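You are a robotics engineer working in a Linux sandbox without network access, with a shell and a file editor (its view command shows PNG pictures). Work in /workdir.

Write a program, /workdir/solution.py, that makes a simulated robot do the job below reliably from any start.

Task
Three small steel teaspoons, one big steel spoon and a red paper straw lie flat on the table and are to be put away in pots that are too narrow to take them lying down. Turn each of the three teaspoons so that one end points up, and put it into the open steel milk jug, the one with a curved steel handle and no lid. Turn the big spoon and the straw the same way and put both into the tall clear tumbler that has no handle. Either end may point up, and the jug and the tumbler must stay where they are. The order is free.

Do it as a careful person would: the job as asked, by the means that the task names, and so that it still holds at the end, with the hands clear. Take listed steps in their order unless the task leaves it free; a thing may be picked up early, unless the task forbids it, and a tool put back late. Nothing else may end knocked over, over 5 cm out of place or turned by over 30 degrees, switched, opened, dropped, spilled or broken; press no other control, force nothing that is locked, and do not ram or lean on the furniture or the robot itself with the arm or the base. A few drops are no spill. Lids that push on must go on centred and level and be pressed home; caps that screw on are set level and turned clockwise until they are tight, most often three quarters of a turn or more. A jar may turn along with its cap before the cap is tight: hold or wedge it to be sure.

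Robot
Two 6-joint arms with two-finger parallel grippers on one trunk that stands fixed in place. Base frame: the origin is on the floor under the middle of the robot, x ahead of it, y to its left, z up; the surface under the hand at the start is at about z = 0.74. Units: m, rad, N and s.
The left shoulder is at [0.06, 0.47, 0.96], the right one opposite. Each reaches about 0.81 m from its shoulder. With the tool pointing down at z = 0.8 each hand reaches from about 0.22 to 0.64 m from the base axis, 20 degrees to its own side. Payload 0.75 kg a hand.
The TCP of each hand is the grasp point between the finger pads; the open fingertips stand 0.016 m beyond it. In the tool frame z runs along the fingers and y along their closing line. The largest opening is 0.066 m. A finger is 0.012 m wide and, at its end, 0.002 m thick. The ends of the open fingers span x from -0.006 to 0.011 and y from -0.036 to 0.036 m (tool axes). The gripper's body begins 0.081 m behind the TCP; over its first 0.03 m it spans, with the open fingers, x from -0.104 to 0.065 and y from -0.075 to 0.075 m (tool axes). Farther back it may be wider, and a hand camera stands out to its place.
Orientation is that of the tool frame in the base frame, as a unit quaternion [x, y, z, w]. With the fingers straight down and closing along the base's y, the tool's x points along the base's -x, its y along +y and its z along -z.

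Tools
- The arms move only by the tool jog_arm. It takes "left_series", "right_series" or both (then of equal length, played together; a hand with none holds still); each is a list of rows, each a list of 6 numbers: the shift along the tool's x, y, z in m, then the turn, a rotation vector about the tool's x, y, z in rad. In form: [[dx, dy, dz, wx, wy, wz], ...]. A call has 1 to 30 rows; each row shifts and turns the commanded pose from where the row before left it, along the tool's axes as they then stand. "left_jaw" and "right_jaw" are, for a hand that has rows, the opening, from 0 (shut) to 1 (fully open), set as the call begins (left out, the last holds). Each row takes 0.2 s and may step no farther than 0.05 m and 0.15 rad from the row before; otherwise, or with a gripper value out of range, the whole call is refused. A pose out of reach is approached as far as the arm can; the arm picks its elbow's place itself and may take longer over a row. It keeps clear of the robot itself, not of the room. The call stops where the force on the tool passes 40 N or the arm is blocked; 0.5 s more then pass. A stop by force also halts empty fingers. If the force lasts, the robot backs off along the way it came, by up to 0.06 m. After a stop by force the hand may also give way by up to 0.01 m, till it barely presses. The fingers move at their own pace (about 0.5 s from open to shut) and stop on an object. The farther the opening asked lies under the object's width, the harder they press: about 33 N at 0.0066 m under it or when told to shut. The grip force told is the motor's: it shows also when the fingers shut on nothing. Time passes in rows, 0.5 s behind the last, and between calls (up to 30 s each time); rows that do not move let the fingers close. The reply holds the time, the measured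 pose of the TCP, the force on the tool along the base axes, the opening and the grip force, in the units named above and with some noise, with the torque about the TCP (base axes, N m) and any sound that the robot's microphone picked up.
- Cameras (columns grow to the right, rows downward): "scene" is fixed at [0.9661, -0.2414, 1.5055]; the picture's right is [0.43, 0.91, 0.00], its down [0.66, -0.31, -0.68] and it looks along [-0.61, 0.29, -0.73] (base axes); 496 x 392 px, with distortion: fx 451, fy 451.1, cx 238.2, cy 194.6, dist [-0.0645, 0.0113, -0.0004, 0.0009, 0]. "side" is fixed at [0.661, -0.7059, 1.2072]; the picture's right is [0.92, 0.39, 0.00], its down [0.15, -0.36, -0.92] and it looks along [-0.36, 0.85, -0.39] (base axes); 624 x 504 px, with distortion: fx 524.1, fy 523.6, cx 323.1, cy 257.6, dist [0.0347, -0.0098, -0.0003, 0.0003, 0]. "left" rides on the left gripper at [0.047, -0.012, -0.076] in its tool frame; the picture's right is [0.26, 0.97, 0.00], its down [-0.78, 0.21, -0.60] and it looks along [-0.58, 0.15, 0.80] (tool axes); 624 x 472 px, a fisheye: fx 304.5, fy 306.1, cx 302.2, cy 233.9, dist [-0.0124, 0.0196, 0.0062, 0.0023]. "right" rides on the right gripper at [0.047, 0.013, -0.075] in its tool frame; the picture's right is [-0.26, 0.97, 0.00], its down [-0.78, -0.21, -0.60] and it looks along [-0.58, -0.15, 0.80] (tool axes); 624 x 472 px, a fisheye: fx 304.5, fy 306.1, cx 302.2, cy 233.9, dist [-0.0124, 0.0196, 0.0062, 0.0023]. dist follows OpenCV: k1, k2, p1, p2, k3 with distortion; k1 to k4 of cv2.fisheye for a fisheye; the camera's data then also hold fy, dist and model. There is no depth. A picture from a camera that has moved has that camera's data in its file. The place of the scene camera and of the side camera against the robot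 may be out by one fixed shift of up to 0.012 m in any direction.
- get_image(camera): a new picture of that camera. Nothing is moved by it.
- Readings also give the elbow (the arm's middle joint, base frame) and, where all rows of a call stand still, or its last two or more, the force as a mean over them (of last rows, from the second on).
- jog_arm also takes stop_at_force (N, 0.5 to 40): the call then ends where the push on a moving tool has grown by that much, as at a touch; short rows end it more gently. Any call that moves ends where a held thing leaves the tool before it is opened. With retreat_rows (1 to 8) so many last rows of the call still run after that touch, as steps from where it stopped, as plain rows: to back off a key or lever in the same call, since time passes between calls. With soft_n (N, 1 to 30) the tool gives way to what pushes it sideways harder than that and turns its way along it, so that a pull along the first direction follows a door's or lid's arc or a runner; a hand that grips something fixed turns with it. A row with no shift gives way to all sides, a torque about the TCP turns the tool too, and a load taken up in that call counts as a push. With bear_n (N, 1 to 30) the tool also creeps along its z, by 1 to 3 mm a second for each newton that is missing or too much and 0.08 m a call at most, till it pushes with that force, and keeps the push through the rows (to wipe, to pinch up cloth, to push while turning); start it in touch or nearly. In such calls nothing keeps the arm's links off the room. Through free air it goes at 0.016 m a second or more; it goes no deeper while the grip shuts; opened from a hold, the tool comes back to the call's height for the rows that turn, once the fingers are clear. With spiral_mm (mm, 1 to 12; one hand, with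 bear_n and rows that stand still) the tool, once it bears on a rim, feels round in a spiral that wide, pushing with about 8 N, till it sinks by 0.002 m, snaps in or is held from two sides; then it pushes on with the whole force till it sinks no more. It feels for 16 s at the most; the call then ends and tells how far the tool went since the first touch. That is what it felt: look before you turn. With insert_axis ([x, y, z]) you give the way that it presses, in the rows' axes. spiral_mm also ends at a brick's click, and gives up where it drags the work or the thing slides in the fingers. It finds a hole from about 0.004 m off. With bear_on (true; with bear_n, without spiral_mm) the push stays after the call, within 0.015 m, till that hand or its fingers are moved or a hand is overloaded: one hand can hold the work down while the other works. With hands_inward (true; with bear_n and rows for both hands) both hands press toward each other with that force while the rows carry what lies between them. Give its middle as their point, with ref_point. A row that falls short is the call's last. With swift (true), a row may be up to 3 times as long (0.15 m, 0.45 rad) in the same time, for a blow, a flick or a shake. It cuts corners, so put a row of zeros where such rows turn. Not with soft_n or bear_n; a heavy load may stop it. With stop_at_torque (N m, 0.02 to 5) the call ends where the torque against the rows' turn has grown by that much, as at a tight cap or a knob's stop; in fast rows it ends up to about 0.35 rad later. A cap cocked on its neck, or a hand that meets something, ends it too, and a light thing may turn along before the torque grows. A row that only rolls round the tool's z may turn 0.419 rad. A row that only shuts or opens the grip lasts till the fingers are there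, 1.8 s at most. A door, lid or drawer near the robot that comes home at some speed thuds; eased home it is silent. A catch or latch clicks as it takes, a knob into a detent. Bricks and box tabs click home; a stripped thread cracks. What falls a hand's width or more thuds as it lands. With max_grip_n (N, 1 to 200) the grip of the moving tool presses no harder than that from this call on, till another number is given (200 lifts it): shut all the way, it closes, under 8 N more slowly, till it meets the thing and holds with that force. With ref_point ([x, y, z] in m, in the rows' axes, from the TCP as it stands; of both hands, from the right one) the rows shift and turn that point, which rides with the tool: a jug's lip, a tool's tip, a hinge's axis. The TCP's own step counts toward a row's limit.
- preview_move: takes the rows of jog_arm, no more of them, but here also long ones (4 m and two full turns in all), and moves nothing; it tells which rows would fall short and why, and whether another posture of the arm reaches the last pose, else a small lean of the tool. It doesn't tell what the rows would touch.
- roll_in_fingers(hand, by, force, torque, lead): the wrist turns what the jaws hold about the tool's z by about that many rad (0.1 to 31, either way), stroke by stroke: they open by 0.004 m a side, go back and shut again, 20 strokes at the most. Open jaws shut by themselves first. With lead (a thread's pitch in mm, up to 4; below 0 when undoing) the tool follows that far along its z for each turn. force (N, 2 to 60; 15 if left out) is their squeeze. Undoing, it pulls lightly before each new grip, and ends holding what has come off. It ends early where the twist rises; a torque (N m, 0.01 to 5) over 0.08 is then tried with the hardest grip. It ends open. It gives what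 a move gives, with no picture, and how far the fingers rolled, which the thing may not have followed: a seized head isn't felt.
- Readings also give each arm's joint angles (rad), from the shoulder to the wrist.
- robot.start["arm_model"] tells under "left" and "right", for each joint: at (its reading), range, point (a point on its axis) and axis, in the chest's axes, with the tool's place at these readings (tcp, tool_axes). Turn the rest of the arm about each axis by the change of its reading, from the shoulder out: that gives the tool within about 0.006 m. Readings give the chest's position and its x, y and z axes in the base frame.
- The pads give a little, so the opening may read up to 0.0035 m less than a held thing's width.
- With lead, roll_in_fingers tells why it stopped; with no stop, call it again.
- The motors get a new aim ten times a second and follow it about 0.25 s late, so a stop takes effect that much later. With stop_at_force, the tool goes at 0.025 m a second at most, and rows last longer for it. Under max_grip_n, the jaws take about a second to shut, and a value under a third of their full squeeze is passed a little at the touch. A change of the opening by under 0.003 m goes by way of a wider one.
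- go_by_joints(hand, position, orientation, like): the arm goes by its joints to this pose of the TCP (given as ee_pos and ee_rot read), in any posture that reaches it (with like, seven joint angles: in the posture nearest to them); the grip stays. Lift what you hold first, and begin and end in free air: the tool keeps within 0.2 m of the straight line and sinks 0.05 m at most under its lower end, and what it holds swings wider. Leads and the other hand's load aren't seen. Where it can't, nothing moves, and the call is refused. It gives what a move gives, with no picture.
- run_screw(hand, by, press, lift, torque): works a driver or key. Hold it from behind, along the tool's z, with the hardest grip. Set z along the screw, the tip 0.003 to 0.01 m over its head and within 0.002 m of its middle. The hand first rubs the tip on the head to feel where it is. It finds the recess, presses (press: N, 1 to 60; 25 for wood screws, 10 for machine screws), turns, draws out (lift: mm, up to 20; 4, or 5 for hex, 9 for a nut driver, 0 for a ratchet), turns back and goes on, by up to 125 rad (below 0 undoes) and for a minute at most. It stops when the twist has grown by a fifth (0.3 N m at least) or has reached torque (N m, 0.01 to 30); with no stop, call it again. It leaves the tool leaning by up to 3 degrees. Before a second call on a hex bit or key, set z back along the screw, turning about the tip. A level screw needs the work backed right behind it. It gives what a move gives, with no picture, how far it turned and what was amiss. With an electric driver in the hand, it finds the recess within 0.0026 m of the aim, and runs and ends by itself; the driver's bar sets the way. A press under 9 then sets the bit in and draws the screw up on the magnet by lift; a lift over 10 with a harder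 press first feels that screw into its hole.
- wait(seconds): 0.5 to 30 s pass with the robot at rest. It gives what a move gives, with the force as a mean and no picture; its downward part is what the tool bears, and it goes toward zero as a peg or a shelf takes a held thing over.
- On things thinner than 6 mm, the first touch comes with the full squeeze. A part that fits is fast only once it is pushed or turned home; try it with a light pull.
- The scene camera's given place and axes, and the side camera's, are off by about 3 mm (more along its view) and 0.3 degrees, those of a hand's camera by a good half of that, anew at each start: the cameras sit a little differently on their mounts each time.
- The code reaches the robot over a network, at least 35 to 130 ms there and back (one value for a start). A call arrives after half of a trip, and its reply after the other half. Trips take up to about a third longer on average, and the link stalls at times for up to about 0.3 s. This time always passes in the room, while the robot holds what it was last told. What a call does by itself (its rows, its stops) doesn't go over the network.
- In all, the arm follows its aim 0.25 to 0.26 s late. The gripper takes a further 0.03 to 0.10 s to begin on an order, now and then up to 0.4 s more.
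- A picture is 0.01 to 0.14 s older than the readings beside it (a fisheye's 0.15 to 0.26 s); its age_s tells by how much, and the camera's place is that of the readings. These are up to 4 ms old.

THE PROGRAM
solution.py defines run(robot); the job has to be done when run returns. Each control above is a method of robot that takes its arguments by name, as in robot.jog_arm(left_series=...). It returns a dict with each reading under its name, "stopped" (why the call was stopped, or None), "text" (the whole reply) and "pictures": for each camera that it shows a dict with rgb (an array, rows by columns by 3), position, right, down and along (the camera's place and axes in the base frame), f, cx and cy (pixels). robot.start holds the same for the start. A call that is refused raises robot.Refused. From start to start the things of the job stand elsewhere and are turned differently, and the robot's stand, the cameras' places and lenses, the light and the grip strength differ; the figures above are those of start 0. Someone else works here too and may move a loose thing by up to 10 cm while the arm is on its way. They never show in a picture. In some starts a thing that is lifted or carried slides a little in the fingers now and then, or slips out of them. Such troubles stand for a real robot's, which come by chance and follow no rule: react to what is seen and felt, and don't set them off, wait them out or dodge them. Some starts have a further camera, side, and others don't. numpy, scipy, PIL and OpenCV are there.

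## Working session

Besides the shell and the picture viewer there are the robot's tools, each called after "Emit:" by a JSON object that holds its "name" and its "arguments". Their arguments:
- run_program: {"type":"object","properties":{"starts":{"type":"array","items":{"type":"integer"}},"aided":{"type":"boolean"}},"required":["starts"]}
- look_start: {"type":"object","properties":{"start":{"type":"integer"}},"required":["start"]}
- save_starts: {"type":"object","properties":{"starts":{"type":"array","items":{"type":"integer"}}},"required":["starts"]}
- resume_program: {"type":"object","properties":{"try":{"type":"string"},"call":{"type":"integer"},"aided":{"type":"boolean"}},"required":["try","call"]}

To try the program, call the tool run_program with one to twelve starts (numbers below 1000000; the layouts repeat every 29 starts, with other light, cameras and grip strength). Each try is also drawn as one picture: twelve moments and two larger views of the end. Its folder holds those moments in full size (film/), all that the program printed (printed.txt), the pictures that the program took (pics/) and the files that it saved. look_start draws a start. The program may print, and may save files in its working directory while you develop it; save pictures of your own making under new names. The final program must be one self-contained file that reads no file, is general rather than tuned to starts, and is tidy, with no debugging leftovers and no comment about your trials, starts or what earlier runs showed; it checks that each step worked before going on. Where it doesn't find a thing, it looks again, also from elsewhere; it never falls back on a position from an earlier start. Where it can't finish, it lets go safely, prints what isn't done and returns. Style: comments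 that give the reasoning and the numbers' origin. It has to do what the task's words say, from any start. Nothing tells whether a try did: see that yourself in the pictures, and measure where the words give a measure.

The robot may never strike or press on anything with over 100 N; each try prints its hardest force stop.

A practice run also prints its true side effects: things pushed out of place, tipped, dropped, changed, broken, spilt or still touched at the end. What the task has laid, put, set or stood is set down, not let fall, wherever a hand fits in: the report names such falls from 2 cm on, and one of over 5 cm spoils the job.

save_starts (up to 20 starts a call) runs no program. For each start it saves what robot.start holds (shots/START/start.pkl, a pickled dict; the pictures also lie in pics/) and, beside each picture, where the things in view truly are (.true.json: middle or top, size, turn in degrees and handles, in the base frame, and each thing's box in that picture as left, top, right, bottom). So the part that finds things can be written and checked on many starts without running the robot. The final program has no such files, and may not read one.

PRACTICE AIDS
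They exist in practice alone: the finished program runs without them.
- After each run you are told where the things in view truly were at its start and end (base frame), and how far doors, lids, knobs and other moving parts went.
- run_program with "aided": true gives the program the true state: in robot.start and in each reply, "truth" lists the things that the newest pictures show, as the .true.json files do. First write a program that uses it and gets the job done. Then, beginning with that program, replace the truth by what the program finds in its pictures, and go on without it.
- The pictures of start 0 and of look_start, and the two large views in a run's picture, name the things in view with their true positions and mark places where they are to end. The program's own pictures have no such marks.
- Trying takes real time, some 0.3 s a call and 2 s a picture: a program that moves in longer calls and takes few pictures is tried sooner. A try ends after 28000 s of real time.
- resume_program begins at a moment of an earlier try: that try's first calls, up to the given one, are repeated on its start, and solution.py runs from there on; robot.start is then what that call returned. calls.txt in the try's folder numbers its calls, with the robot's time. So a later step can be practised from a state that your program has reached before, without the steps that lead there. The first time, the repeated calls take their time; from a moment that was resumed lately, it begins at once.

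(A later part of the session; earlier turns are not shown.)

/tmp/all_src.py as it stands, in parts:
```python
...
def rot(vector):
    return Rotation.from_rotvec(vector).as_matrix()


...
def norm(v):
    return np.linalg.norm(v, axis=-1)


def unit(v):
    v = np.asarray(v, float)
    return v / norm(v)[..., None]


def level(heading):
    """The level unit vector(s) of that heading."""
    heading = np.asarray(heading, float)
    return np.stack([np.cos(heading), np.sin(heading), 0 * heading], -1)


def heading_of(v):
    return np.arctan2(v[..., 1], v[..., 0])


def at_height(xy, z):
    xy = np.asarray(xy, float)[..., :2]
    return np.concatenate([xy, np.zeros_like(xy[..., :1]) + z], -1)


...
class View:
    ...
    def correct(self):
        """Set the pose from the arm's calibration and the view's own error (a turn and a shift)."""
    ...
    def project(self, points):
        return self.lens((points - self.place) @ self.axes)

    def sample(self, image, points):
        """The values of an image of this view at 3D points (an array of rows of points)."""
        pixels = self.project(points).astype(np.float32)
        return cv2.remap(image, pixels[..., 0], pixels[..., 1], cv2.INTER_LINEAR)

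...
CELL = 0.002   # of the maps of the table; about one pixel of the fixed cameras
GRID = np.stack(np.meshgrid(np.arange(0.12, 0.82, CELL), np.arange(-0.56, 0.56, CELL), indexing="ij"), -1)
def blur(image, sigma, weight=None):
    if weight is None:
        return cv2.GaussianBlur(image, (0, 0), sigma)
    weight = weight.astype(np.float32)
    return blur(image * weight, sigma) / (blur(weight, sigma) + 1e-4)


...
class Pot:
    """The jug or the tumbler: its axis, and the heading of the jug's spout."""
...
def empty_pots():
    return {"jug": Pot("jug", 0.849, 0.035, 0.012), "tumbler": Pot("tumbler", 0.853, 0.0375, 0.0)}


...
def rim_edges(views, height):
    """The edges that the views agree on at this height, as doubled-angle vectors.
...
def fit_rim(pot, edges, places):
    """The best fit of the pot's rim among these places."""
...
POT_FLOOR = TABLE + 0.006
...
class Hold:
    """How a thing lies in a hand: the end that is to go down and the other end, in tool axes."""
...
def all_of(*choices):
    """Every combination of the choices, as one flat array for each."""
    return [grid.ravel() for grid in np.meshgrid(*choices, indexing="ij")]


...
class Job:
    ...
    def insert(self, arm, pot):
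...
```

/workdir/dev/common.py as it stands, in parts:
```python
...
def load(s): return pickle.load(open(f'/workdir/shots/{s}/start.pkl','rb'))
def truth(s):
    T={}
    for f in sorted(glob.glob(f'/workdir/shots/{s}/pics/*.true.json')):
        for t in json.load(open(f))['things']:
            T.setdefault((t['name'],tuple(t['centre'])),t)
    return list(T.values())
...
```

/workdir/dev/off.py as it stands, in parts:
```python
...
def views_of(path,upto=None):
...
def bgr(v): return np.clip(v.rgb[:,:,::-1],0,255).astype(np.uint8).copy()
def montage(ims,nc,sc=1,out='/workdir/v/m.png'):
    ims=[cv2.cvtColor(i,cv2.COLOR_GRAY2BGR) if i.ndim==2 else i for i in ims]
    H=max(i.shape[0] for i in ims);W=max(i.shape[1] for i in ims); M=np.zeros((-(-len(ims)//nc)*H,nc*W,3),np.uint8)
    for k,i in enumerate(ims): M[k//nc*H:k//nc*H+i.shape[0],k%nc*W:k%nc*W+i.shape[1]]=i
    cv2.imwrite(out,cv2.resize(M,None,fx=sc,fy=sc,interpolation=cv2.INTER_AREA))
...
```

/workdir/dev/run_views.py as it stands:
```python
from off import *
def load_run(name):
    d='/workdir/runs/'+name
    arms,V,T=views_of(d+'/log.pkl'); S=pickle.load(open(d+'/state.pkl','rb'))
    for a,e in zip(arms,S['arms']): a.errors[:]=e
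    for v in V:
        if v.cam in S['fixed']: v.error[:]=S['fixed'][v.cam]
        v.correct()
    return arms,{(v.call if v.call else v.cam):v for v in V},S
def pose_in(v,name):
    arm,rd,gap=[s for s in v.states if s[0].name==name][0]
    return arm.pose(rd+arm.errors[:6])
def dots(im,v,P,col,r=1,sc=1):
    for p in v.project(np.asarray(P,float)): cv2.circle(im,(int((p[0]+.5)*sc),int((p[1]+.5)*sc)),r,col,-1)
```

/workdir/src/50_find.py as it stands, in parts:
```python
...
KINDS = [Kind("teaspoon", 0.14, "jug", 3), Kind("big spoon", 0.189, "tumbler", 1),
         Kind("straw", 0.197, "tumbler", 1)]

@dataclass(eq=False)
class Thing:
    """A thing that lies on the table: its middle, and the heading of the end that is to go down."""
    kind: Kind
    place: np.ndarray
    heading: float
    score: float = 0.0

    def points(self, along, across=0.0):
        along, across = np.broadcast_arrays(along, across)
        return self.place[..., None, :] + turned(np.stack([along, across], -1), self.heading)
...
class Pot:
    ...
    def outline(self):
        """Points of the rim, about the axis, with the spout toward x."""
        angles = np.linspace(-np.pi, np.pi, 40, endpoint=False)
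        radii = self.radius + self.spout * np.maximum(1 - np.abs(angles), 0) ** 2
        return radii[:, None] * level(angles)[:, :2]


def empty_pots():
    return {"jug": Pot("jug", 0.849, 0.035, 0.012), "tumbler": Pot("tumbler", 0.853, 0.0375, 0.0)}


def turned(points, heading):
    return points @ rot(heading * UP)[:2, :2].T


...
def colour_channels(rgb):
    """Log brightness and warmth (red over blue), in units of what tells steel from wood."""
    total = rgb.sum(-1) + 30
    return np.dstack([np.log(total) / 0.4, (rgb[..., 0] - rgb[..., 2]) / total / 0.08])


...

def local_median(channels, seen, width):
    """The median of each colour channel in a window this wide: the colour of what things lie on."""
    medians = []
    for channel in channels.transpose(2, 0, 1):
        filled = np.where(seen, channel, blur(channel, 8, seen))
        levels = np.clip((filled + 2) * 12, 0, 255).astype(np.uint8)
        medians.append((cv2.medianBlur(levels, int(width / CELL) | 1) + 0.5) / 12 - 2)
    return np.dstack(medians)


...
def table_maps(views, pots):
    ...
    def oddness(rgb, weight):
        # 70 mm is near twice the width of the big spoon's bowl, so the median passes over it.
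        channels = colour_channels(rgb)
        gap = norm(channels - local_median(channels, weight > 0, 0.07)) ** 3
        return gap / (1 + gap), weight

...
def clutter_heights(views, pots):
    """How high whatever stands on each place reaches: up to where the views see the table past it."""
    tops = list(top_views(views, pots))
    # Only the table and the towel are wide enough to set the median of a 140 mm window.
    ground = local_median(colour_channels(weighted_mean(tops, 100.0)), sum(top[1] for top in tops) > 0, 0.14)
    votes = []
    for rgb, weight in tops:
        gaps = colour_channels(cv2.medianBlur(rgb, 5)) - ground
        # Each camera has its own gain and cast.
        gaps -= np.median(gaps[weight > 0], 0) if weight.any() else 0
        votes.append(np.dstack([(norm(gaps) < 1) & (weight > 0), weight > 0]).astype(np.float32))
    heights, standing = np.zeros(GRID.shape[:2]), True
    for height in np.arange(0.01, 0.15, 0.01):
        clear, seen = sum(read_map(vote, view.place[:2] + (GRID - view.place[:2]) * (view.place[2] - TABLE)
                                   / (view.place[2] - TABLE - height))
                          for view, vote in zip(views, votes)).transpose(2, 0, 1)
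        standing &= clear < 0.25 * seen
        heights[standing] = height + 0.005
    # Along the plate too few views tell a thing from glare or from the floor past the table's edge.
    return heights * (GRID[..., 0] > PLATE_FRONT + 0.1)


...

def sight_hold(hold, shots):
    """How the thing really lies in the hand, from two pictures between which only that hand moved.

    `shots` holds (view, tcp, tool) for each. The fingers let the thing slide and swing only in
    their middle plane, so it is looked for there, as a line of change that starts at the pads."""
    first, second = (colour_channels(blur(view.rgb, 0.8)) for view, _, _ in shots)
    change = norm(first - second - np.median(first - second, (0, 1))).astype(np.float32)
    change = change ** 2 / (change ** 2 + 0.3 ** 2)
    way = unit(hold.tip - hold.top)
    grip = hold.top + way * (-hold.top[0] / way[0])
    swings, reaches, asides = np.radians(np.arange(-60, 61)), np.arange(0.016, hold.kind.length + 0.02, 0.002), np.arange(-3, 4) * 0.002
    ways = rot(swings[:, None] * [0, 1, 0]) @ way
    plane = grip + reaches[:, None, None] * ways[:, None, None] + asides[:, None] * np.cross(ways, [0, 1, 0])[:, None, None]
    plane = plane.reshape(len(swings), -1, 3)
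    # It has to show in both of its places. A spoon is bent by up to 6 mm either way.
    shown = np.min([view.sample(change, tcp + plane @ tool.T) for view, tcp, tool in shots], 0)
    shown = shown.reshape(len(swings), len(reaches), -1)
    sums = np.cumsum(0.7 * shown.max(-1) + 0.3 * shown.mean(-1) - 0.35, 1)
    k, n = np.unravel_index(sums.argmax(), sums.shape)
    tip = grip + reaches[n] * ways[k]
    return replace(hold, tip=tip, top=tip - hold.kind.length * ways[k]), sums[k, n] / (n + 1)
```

View /workdir/v/m.png

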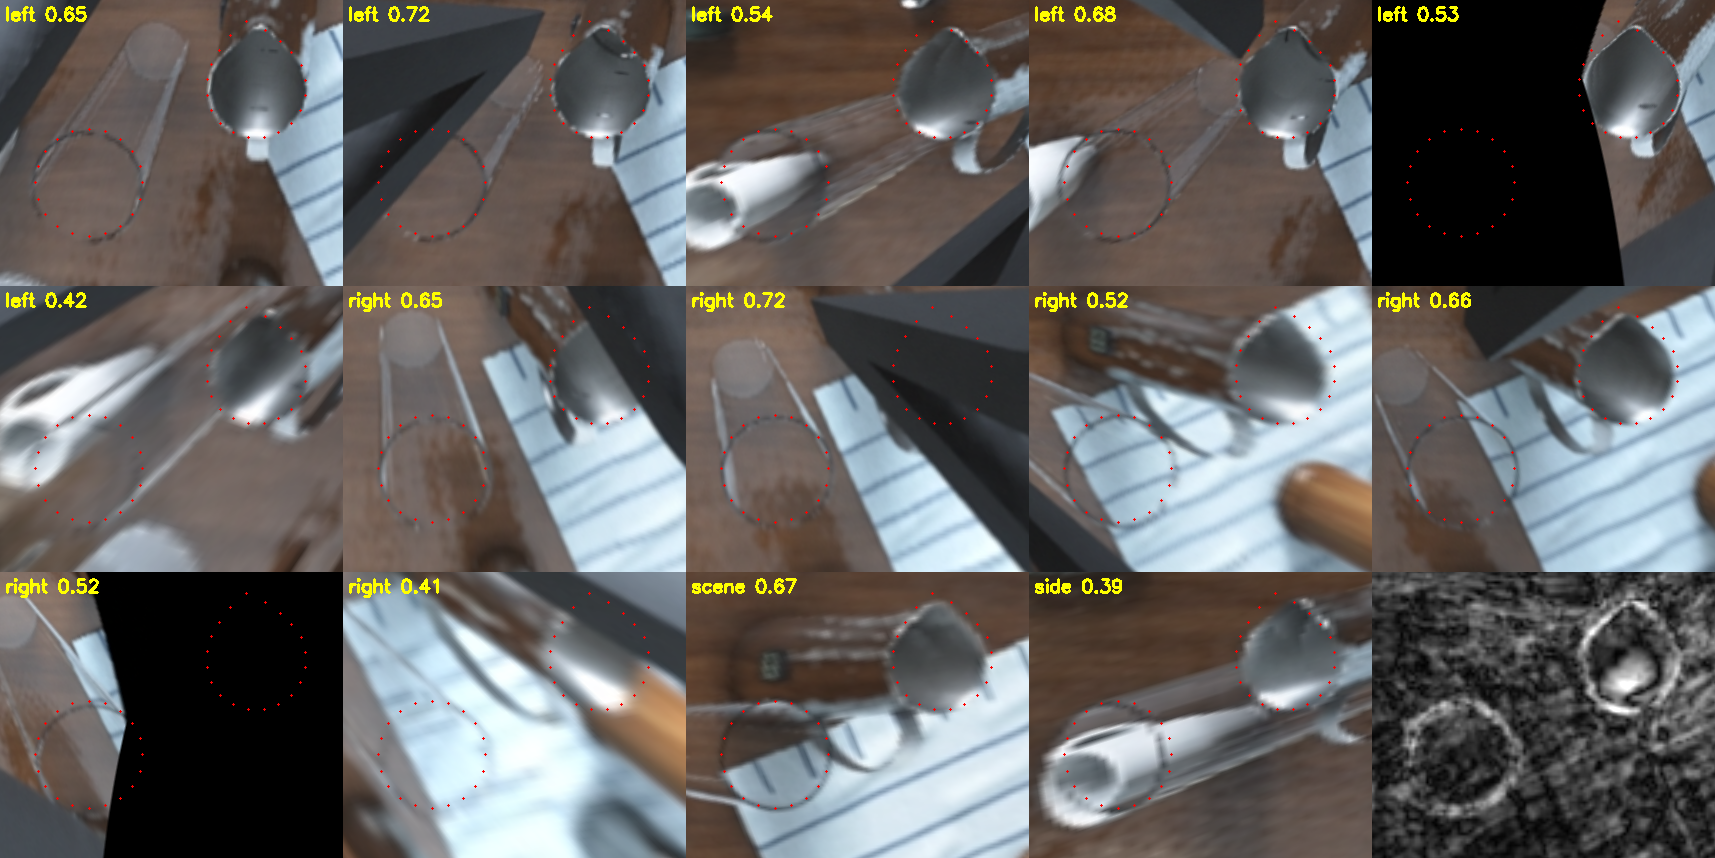

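```bash
cd /workdir; cat > dev/t_pot2.py <<'E'
import sys,os; sys.path.insert(0,'/workdir/dev')
from off import *
import off
R={}
for name in ['005_start%d'%s for s in (1,5,6,7,10,11,16,21,22,27)]+['007_start13','007_start25','008_start6']:
    d='/workdir/runs/'+name
    arms,V,T=views_of(d+'/log.pkl',46 if '008' in name else None)
    ea,ev=pickle.load(open(d+"/cal.pkl",'rb'))
    for a,e in zip(arms,ea): a.errors[:]=e
    for v,e in zip(V,ev): v.error[:]=e
    for v in V: v.correct()
    V=[v for v in V if v.call or v.cam in('scene','side')]
    for pn,tn,hs in (('jug','steel milk jug',(0.843,0.846,0.849,0.852)),('tumbler','tall tumbler',(0.85,0.853,0.856,0.859))):
        t=[t for t in T if t['name']==tn][0]; c=np.array(t['centre'][:2])-(0.0195*level(np.radians(t['yaw']))[:2] if pn=='jug' else 0)
        R[name,pn]=(c,t['yaw'],{h:rim_edges(V,h) for h in hs})
        P=GRID[norm(GRID-c)<0.012]
        print(name,pn,[round(fit_rim(empty_pots()[pn],e,P)[0],3) for e in R[name,pn][2].values()],flush=True)
pickle.dump(R,open('/tmp/rims.pkl','wb'))
E
export OMP_NUM_THREADS=1; timeout 550 python3 dev/t_pot2.py
```

```text
005_start1 jug [0.089, 0.196, 0.285, 0.251]
005_start1 tumbler [0.156, 0.28, 0.218, 0.124]
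005_start5 jug [0.071, 0.155, 0.319, 0.199]
005_start5 tumbler [0.165, 0.208, 0.165, 0.111]
005_start6 jug [0.077, 0.207, 0.266, 0.141]
005_start6 tumbler [0.128, 0.128, 0.167, 0.062]
005_start7 jug [0.088, 0.228, 0.308, 0.173]
005_start7 tumbler [0.108, 0.141, 0.137, 0.084]
005_start10 jug [0.083, 0.165, 0.354, 0.147]
005_start10 tumbler [0.111, 0.205, 0.159, 0.068]
005_start11 jug [0.134, 0.188, 0.352, 0.24]
005_start11 tumbler [0.132, 0.218, 0.153, 0.076]
005_start16 jug [0.094, 0.223, 0.335, 0.32]
005_start16 tumbler [0.167, 0.182, 0.171, 0.107]
005_start21 jug [0.148, 0.208, 0.35, 0.319]
005_start21 tumbler [0.113, 0.162, 0.165, 0.075]
005_start22 jug [0.128, 0.249, 0.298, 0.183]
005_start22 tumbler [0.12, 0.173, 0.15, 0.085]
005_start27 jug [0.091, 0.255, 0.38, 0.222]
005_start27 tumbler [0.131, 0.24, 0.24, 0.148]
007_start13 jug [0.143, 0.226, 0.308, 0.15]
007_start13 tumbler [0.202, 0.238, 0.194, 0.153]
007_start25 jug [0.205, 0.293, 0.323, 0.239]
007_start25 tumbler [0.171, 0.197, 0.175, 0.131]
008_start6 jug [0.112, 0.19, 0.259, 0.103]
008_start6 tumbler [0.122, 0.135, 0.143, 0.073]
```

```bash
cd /workdir; cat > dev/t_pot3.py <<'E'
import sys,os; sys.path.insert(0,'/workdir/dev')
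from off import *
R=pickle.load(open('/tmp/rims.pkl','rb'))
names=sorted({k[0] for k in R})
def mean(pot,h):
    return np.array([fit_rim(pot,R[n,pot.name][2][h],GRID[::2,::2][norm(GRID[::2,::2]-R[n,pot.name][0])<0.012])[0] for n in names])
for r in (0.034,0.035,0.036):
    for sp in (0.006,0.009,0.012):
        m=mean(Pot('jug',0.849,r,sp),0.849); print('jug',r,sp,m.mean().round(3),m.min().round(3))
for r in (0.0365,0.0375,0.0385):
    m=mean(Pot('tumbler',0.853,r,0),0.853); print('t',r,m.mean().round(3),m.min().round(3))
places=GRID[::2,::2].reshape(-1,2); places=places[(places[:,0]>0.22)&(abs(places[:,1])<0.48)]
for n in names:
    P=empty_pots(); j,t=R[n,'jug'][0],R[n,'tumbler'][0]
    a=fit_rim(P['jug'],R[n,'jug'][2][0.849],places[norm(places-j)>0.03]); b=fit_rim(P['tumbler'],R[n,'tumbler'][2][0.853],places[(norm(places-j)>0.07)&(norm(places-t)>0.03)])
    print(n,'false jug %.3f'%a[0],a[1],norm(a[1]-t)<0.02,'false tumbler %.3f'%b[0],b[1],flush=True)
E
export OMP_NUM_THREADS=1; timeout 550 python3 dev/t_pot3.py
```

```text
jug 0.034 0.006 0.286 0.231
jug 0.034 0.009 0.315 0.254
jug 0.034 0.012 0.318 0.258
jug 0.035 0.006 0.315 0.258
jug 0.035 0.009 0.327 0.272
jug 0.035 0.012 0.318 0.259
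jug 0.036 0.006 0.296 0.227
jug 0.036 0.009 0.294 0.217
jug 0.036 0.012 0.269 0.194
t 0.0365 0.176 0.104
t 0.0375 0.193 0.128
t 0.0385 0.191 0.137
005_start1 false jug 0.114 [0.28  0.047] False false tumbler 0.059 [0.592 0.357]
005_start10 false jug 0.097 [0.727 0.26 ] False false tumbler 0.054 [0.489 0.305]
005_start11 false jug 0.119 [0.778 0.052] False false tumbler 0.102 [0.771 0.05 ]
005_start16 false jug 0.127 [0.689 0.226] False false tumbler 0.075 [ 0.782 -0.024]
005_start21 false jug 0.087 [ 0.517 -0.029] True false tumbler 0.096 [0.654 0.381]
005_start22 false jug 0.109 [0.78  0.351] False false tumbler 0.091 [0.779 0.311]
005_start27 false jug 0.096 [0.781 0.021] False false tumbler 0.071 [0.781 0.052]
005_start5 false jug 0.117 [0.778 0.02 ] False false tumbler 0.081 [0.74  0.304]
005_start6 false jug 0.120 [ 0.624 -0.05 ] True false tumbler 0.066 [0.736 0.308]
005_start7 false jug 0.112 [0.758 0.386] False false tumbler 0.061 [ 0.641 -0.235]
007_start13 false jug 0.130 [ 0.505 -0.053] True false tumbler 0.092 [ 0.222 -0.067]
007_start25 false jug 0.123 [0.576 0.01 ] True false tumbler 0.073 [0.713 0.361]
008_start6 false jug 0.094 [ 0.623 -0.052] True false tumbler 0.087 [0.737 0.305]
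```

```bash
cd /workdir; python3 - <<'E'
import sys; sys.path.insert(0,'dev')
from common import *
import collections
A=collections.defaultdict(list)
for s in range(29):
    for t in truth(s): A[t['name']].append(t['centre']+list(t.get('size',[0,0,0])))
np.set_printoptions(precision=3,suppress=True,linewidth=200)
for k,v in A.items():
    v=np.array(v); print(k,len(v),v[:,:2].min(0),v[:,:2].max(0),v[:,2].mean().round(3),np.median(v[:,3:],0))
E
```

```text
teaspoon 87 [ 0.232 -0.119] [0.474 0.361] 0.747 [0.14  0.029 0.014]
steel milk jug 29 [ 0.478 -0.02 ] [0.605 0.19 ] 0.795 [0.125 0.086 0.11 ]
dessert spoon 29 [ 0.205 -0.219] [0.453 0.025] 0.749 [0.189 0.039 0.018]
tall tumbler 29 [ 0.441 -0.192] [0.661 0.021] 0.798 [0.078 0.076 0.115]
paper straw 29 [ 0.266 -0.315] [ 0.496 -0.145] 0.743 [0.197 0.006 0.006]
frother switch 18 [ 0.475 -0.46 ] [ 0.575 -0.31 ] 0.769 [0. 0. 0.]
battery milk frother 21 [ 0.475 -0.449] [ 0.575 -0.299] 0.753 [0.127 0.03  0.026]
espresso cup 11 [ 0.63 -0.27] [ 0.68 -0.17] 0.768 [0.084 0.06  0.056]
frother whisk 4 [ 0.475 -0.53 ] [ 0.525 -0.48 ] 0.753 [0. 0. 0.]
coffee funnel basket 6 [0.692 0.254] [0.742 0.354] 0.8 [0.055 0.055 0.058]
jar lid 3 [0.681 0.458] [0.731 0.458] 0.863 [0.088 0.088 0.017]
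wooden grounds cup 2 [0.687 0.351] [0.687 0.351] 0.778 [0.092 0.092 0.075]
coffee bean jar 1 [0.681 0.458] [0.681 0.458] 0.805 [0.097 0.097 0.128]
```

```bash
cd /workdir; python3 - <<'E'
import re
s=open('src/50_find.py').read()
i=s.index('def sight_hold')
s=s[:i]+'''def novelty(view, other):
    """Where a picture shows something that another from the same place doesn't (0 to 1)."""
    new, old = (colour_channels(blur(picture.rgb, 0.8)) for picture in (view, other))
    # Exposure and glare change whole regions, far wider than a spoon's bowl (20 pixels).
    new -= local_median(new - old, np.ones(new.shape[:2], bool), 51)
    # A resting arm creeps by up to a pixel, so any value found in a 3 by 3 window is no news.
    window = np.ones((3, 3))
    gap = norm(new - np.clip(new, cv2.erode(old, window), cv2.dilate(old, window))) ** 2
    return (gap / (gap + 0.25 ** 2)).astype(np.float32)


def sight_hold(hold, shots):
    """How the thing really lies in the hand, from two pictures between which only that hand moved.

    `shots` holds (view, tcp, tool) for each. The fingers let the thing slide and swing only in
    their middle plane, so it is looked for there, as a line that starts at the pads."""
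    way = unit(hold.tip - hold.top)
    grip = hold.top + way * (-hold.top[0] / way[0])
    swings, reaches = np.radians(np.arange(-75, 76)), np.arange(0.016, hold.kind.length, 0.002)
    ways = rot(swings[:, None] * [0, 1, 0]) @ way
    # A spoon is bent by up to 6 mm either way.
    asides = np.arange(-3, 4)[:, None] * 0.002 * np.cross(ways, [0, 1, 0])[:, None, None]
    plane = (grip + reaches[:, None, None] * ways[:, None, None] + asides).reshape(len(swings), -1, 3)
    shown = np.array([view.sample(novelty(view, other), tcp + plane @ tool.T)
                      for (view, tcp, tool), (other, _, _) in zip(shots, shots[::-1])])
    shown = shown.reshape(2, len(swings), len(reaches), -1).mean(0)
    sums = np.cumsum(0.7 * shown.max(-1) + 0.3 * shown.mean(-1) - 0.3, 1)
    k, n = np.unravel_index(sums.argmax(), sums.shape)
    tip = grip + reaches[n] * ways[k]
    return replace(hold, tip=tip, top=tip - hold.kind.length * ways[k]), sums[k, n] / (n + 1) + 0.3


def sight_standing(kind, pot, after, before):
    """The thing that newly stands in the pot, and how clearly (0 to 1) the pictures show it."""
    # It leans on the rim somewhere, with its foot somewhere on the other half of the floor.
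    lean, back, aside = all_of(np.radians(np.arange(0, 360, 4)), [0.0, 0.012, 0.024], np.linspace(-0.018, 0.018, 5))
    crossing = at_height(pot.place, pot.rim) + (pot.radius - 0.003) * level(lean)
    foot = at_height(pot.place, POT_FLOOR) - back[:, None] * level(lean) + aside[:, None] * level(lean + np.pi / 2)
    top = foot + kind.length * unit(crossing - foot)
    # Only what is above the rim or just inside it can be seen in the jug.
    start = crossing - 0.012 * unit(crossing - foot)
    line = start[:, None] + np.linspace(0, 0.95, 20)[:, None] * (top - start)[:, None]
    scores = after.sample(cv2.dilate(novelty(after, before), np.ones((3, 3))), line).mean(1)
    k = scores.argmax()
    return Standing(kind, crossing[k] - at_height(pot.place, 0), top[k] - at_height(pot.place, 0)), scores[k]
'''
s=s.replace('''def local_median(channels, seen, width):
    """The median of each colour channel in a window this wide: the colour of what things lie on."""''','''def local_median(channels, seen, width):
    """The median of each colour channel in a window so many cells wide."""''')
s=s.replace("int(width / CELL) | 1","width").replace("weight > 0, 0.07))","weight > 0, 35))").replace("> 0, 0.14)","> 0, 71)")
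s=s.replace('''def empty_pots():
    return {"jug": Pot("jug", 0.849, 0.035, 0.012), "tumbler": Pot("tumbler", 0.853, 0.0375, 0.0)}''','''@dataclass(eq=False)
class Standing:
    """A thing in a pot: where it crosses the rim and where it ends, from the pot's axis."""
    kind: Kind
    crossing: np.ndarray
    top: np.ndarray


def empty_pots():
    return {"jug": Pot("jug", 0.849, 0.035, 0.009), "tumbler": Pot("tumbler", 0.854, 0.038, 0.0)}''')
open('src/50_find.py','w').write(s)
E
cat > dev/t_hold.py <<'E'
import sys; sys.path.insert(0,'/workdir/dev')
from run_views import *
ims=[];ims2=[];ims3=[]
K={k.name:k for k in KINDS}
for name in sys.argv[1:]:
  arms,V,S=load_run(name)
  for e in S['ev']:
    if e[0]!='sight_hold': continue
    u,v=[V[k] for k in V if isinstance(k,int) and k<e[1] and V[k].carrier][-2:]; h='left' if v.cam=='right' else 'right'; tcp,tool=pose_in(v,h)
    d=dict(e[3][0]); hold=Hold(K[d['kind']],d['tip'],d['top'])
    new,score=sight_hold(hold,[(w,*pose_in(w,h)) for w in (u,v)])
    im=cv2.resize(bgr(v),None,fx=2,fy=2,interpolation=cv2.INTER_CUBIC)
    for d,col in ((hold,(255,0,0)),(new,(0,0,255))):
        dots(im,v,tcp+np.array([d.tip,d.top])@tool.T,col,3,2)
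    dots(im,v,[tcp,tcp+tool[:,2]*0.016],(0,255,0),2,2)
    t=min(v.truth or [dict(centre=[0,0,0],name='')],key=lambda t:norm(np.array(t['centre'])-tcp+[0,0,0.05]))
    print(e[1],t['name'],'true centre in tool',(np.array(t['centre'])-tcp)@tool*1000,'nominal',(hold.tip+hold.top)*500,'seen',(new.tip+new.top)*500,round(score,2))
    c=(v.project(tcp-[0,0,0.1])*2).astype(int); x0=max(0,c[0]-200); y0=max(0,c[1]-230)
    ims.append(im[y0:y0+500,x0:x0+400])
    w=[V[k] for k in V if isinstance(k,int) and k>e[1] and V[k].carrier][1 if '008' in name else 0]
    pot=empty_pots()[hold.kind.pot]; pot.place=[x for x in S['ev'] if x[0]=='Job.sight_pot' and x[1]>=e[1]][0][3][1]['place']
    st,sc=sight_standing(hold.kind,pot,w,v); print('   standing',round(sc,2),np.degrees(heading_of(st.crossing)).round(), 'null',round(sight_standing(hold.kind,pot,u,v)[1],2))
    for I,src in ((ims2,bgr(w)),(ims3,cv2.cvtColor((novelty(w,v)*255).astype(np.uint8),cv2.COLOR_GRAY2BGR))):
        im=cv2.resize(src,None,fx=2,fy=2,interpolation=cv2.INTER_CUBIC); dots(im,w,at_height(pot.place,0)+np.array([st.crossing,st.top]),(0,0,255),3,2)
        dots(im,w,at_height(pot.place+turned(pot.outline(),0),pot.rim),(0,255,0),1,2)
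        c=(v.project(at_height(pot.place,0.87))*2).astype(int); x0=max(0,c[0]-200); y0=max(0,c[1]-150)
        I.append(im[y0:y0+300,x0:x0+400])
montage([np.vstack([cv2.resize(i,(400,h)) for i,h in zip(t,(500,300,300))]) for t in zip(ims,ims2,ims3)],5,0.85)
E
python3 dev/t_hold.py 008_start6
```

```text
64 teaspoon true centre in tool [-41.792  -0.134  27.424] nominal [-44.438  -0.     26.887] seen [-41.829   0.     32.79 ] 0.75
   standing 0.95 0.0 null 0.39
93 teaspoon true centre in tool [-50.501   0.793  23.306] nominal [-48.019   0.     27.192] seen [-47.955   0.     27.173] 0.7
   standing 0.81 -88.0 null 0.75
172 teaspoon true centre in tool [-49.841   0.253  22.492] nominal [-48.4     0.     27.044] seen [-47.758   0.     27.766] 0.7
   standing 0.97 20.0 null 0.74
202 dessert spoon true centre in tool [-40.205  -1.958   7.374] nominal [-48.167  -0.     17.535] seen [-45.426   0.     13.13 ] 0.77
   standing 0.97 16.0 null 0.69
231 paper straw true centre in tool [-40.88   -2.299   6.048] nominal [-40.377   0.      9.726] seen [-43.489   0.     10.501] 0.81
   standing 0.99 120.0 null 0.77
```

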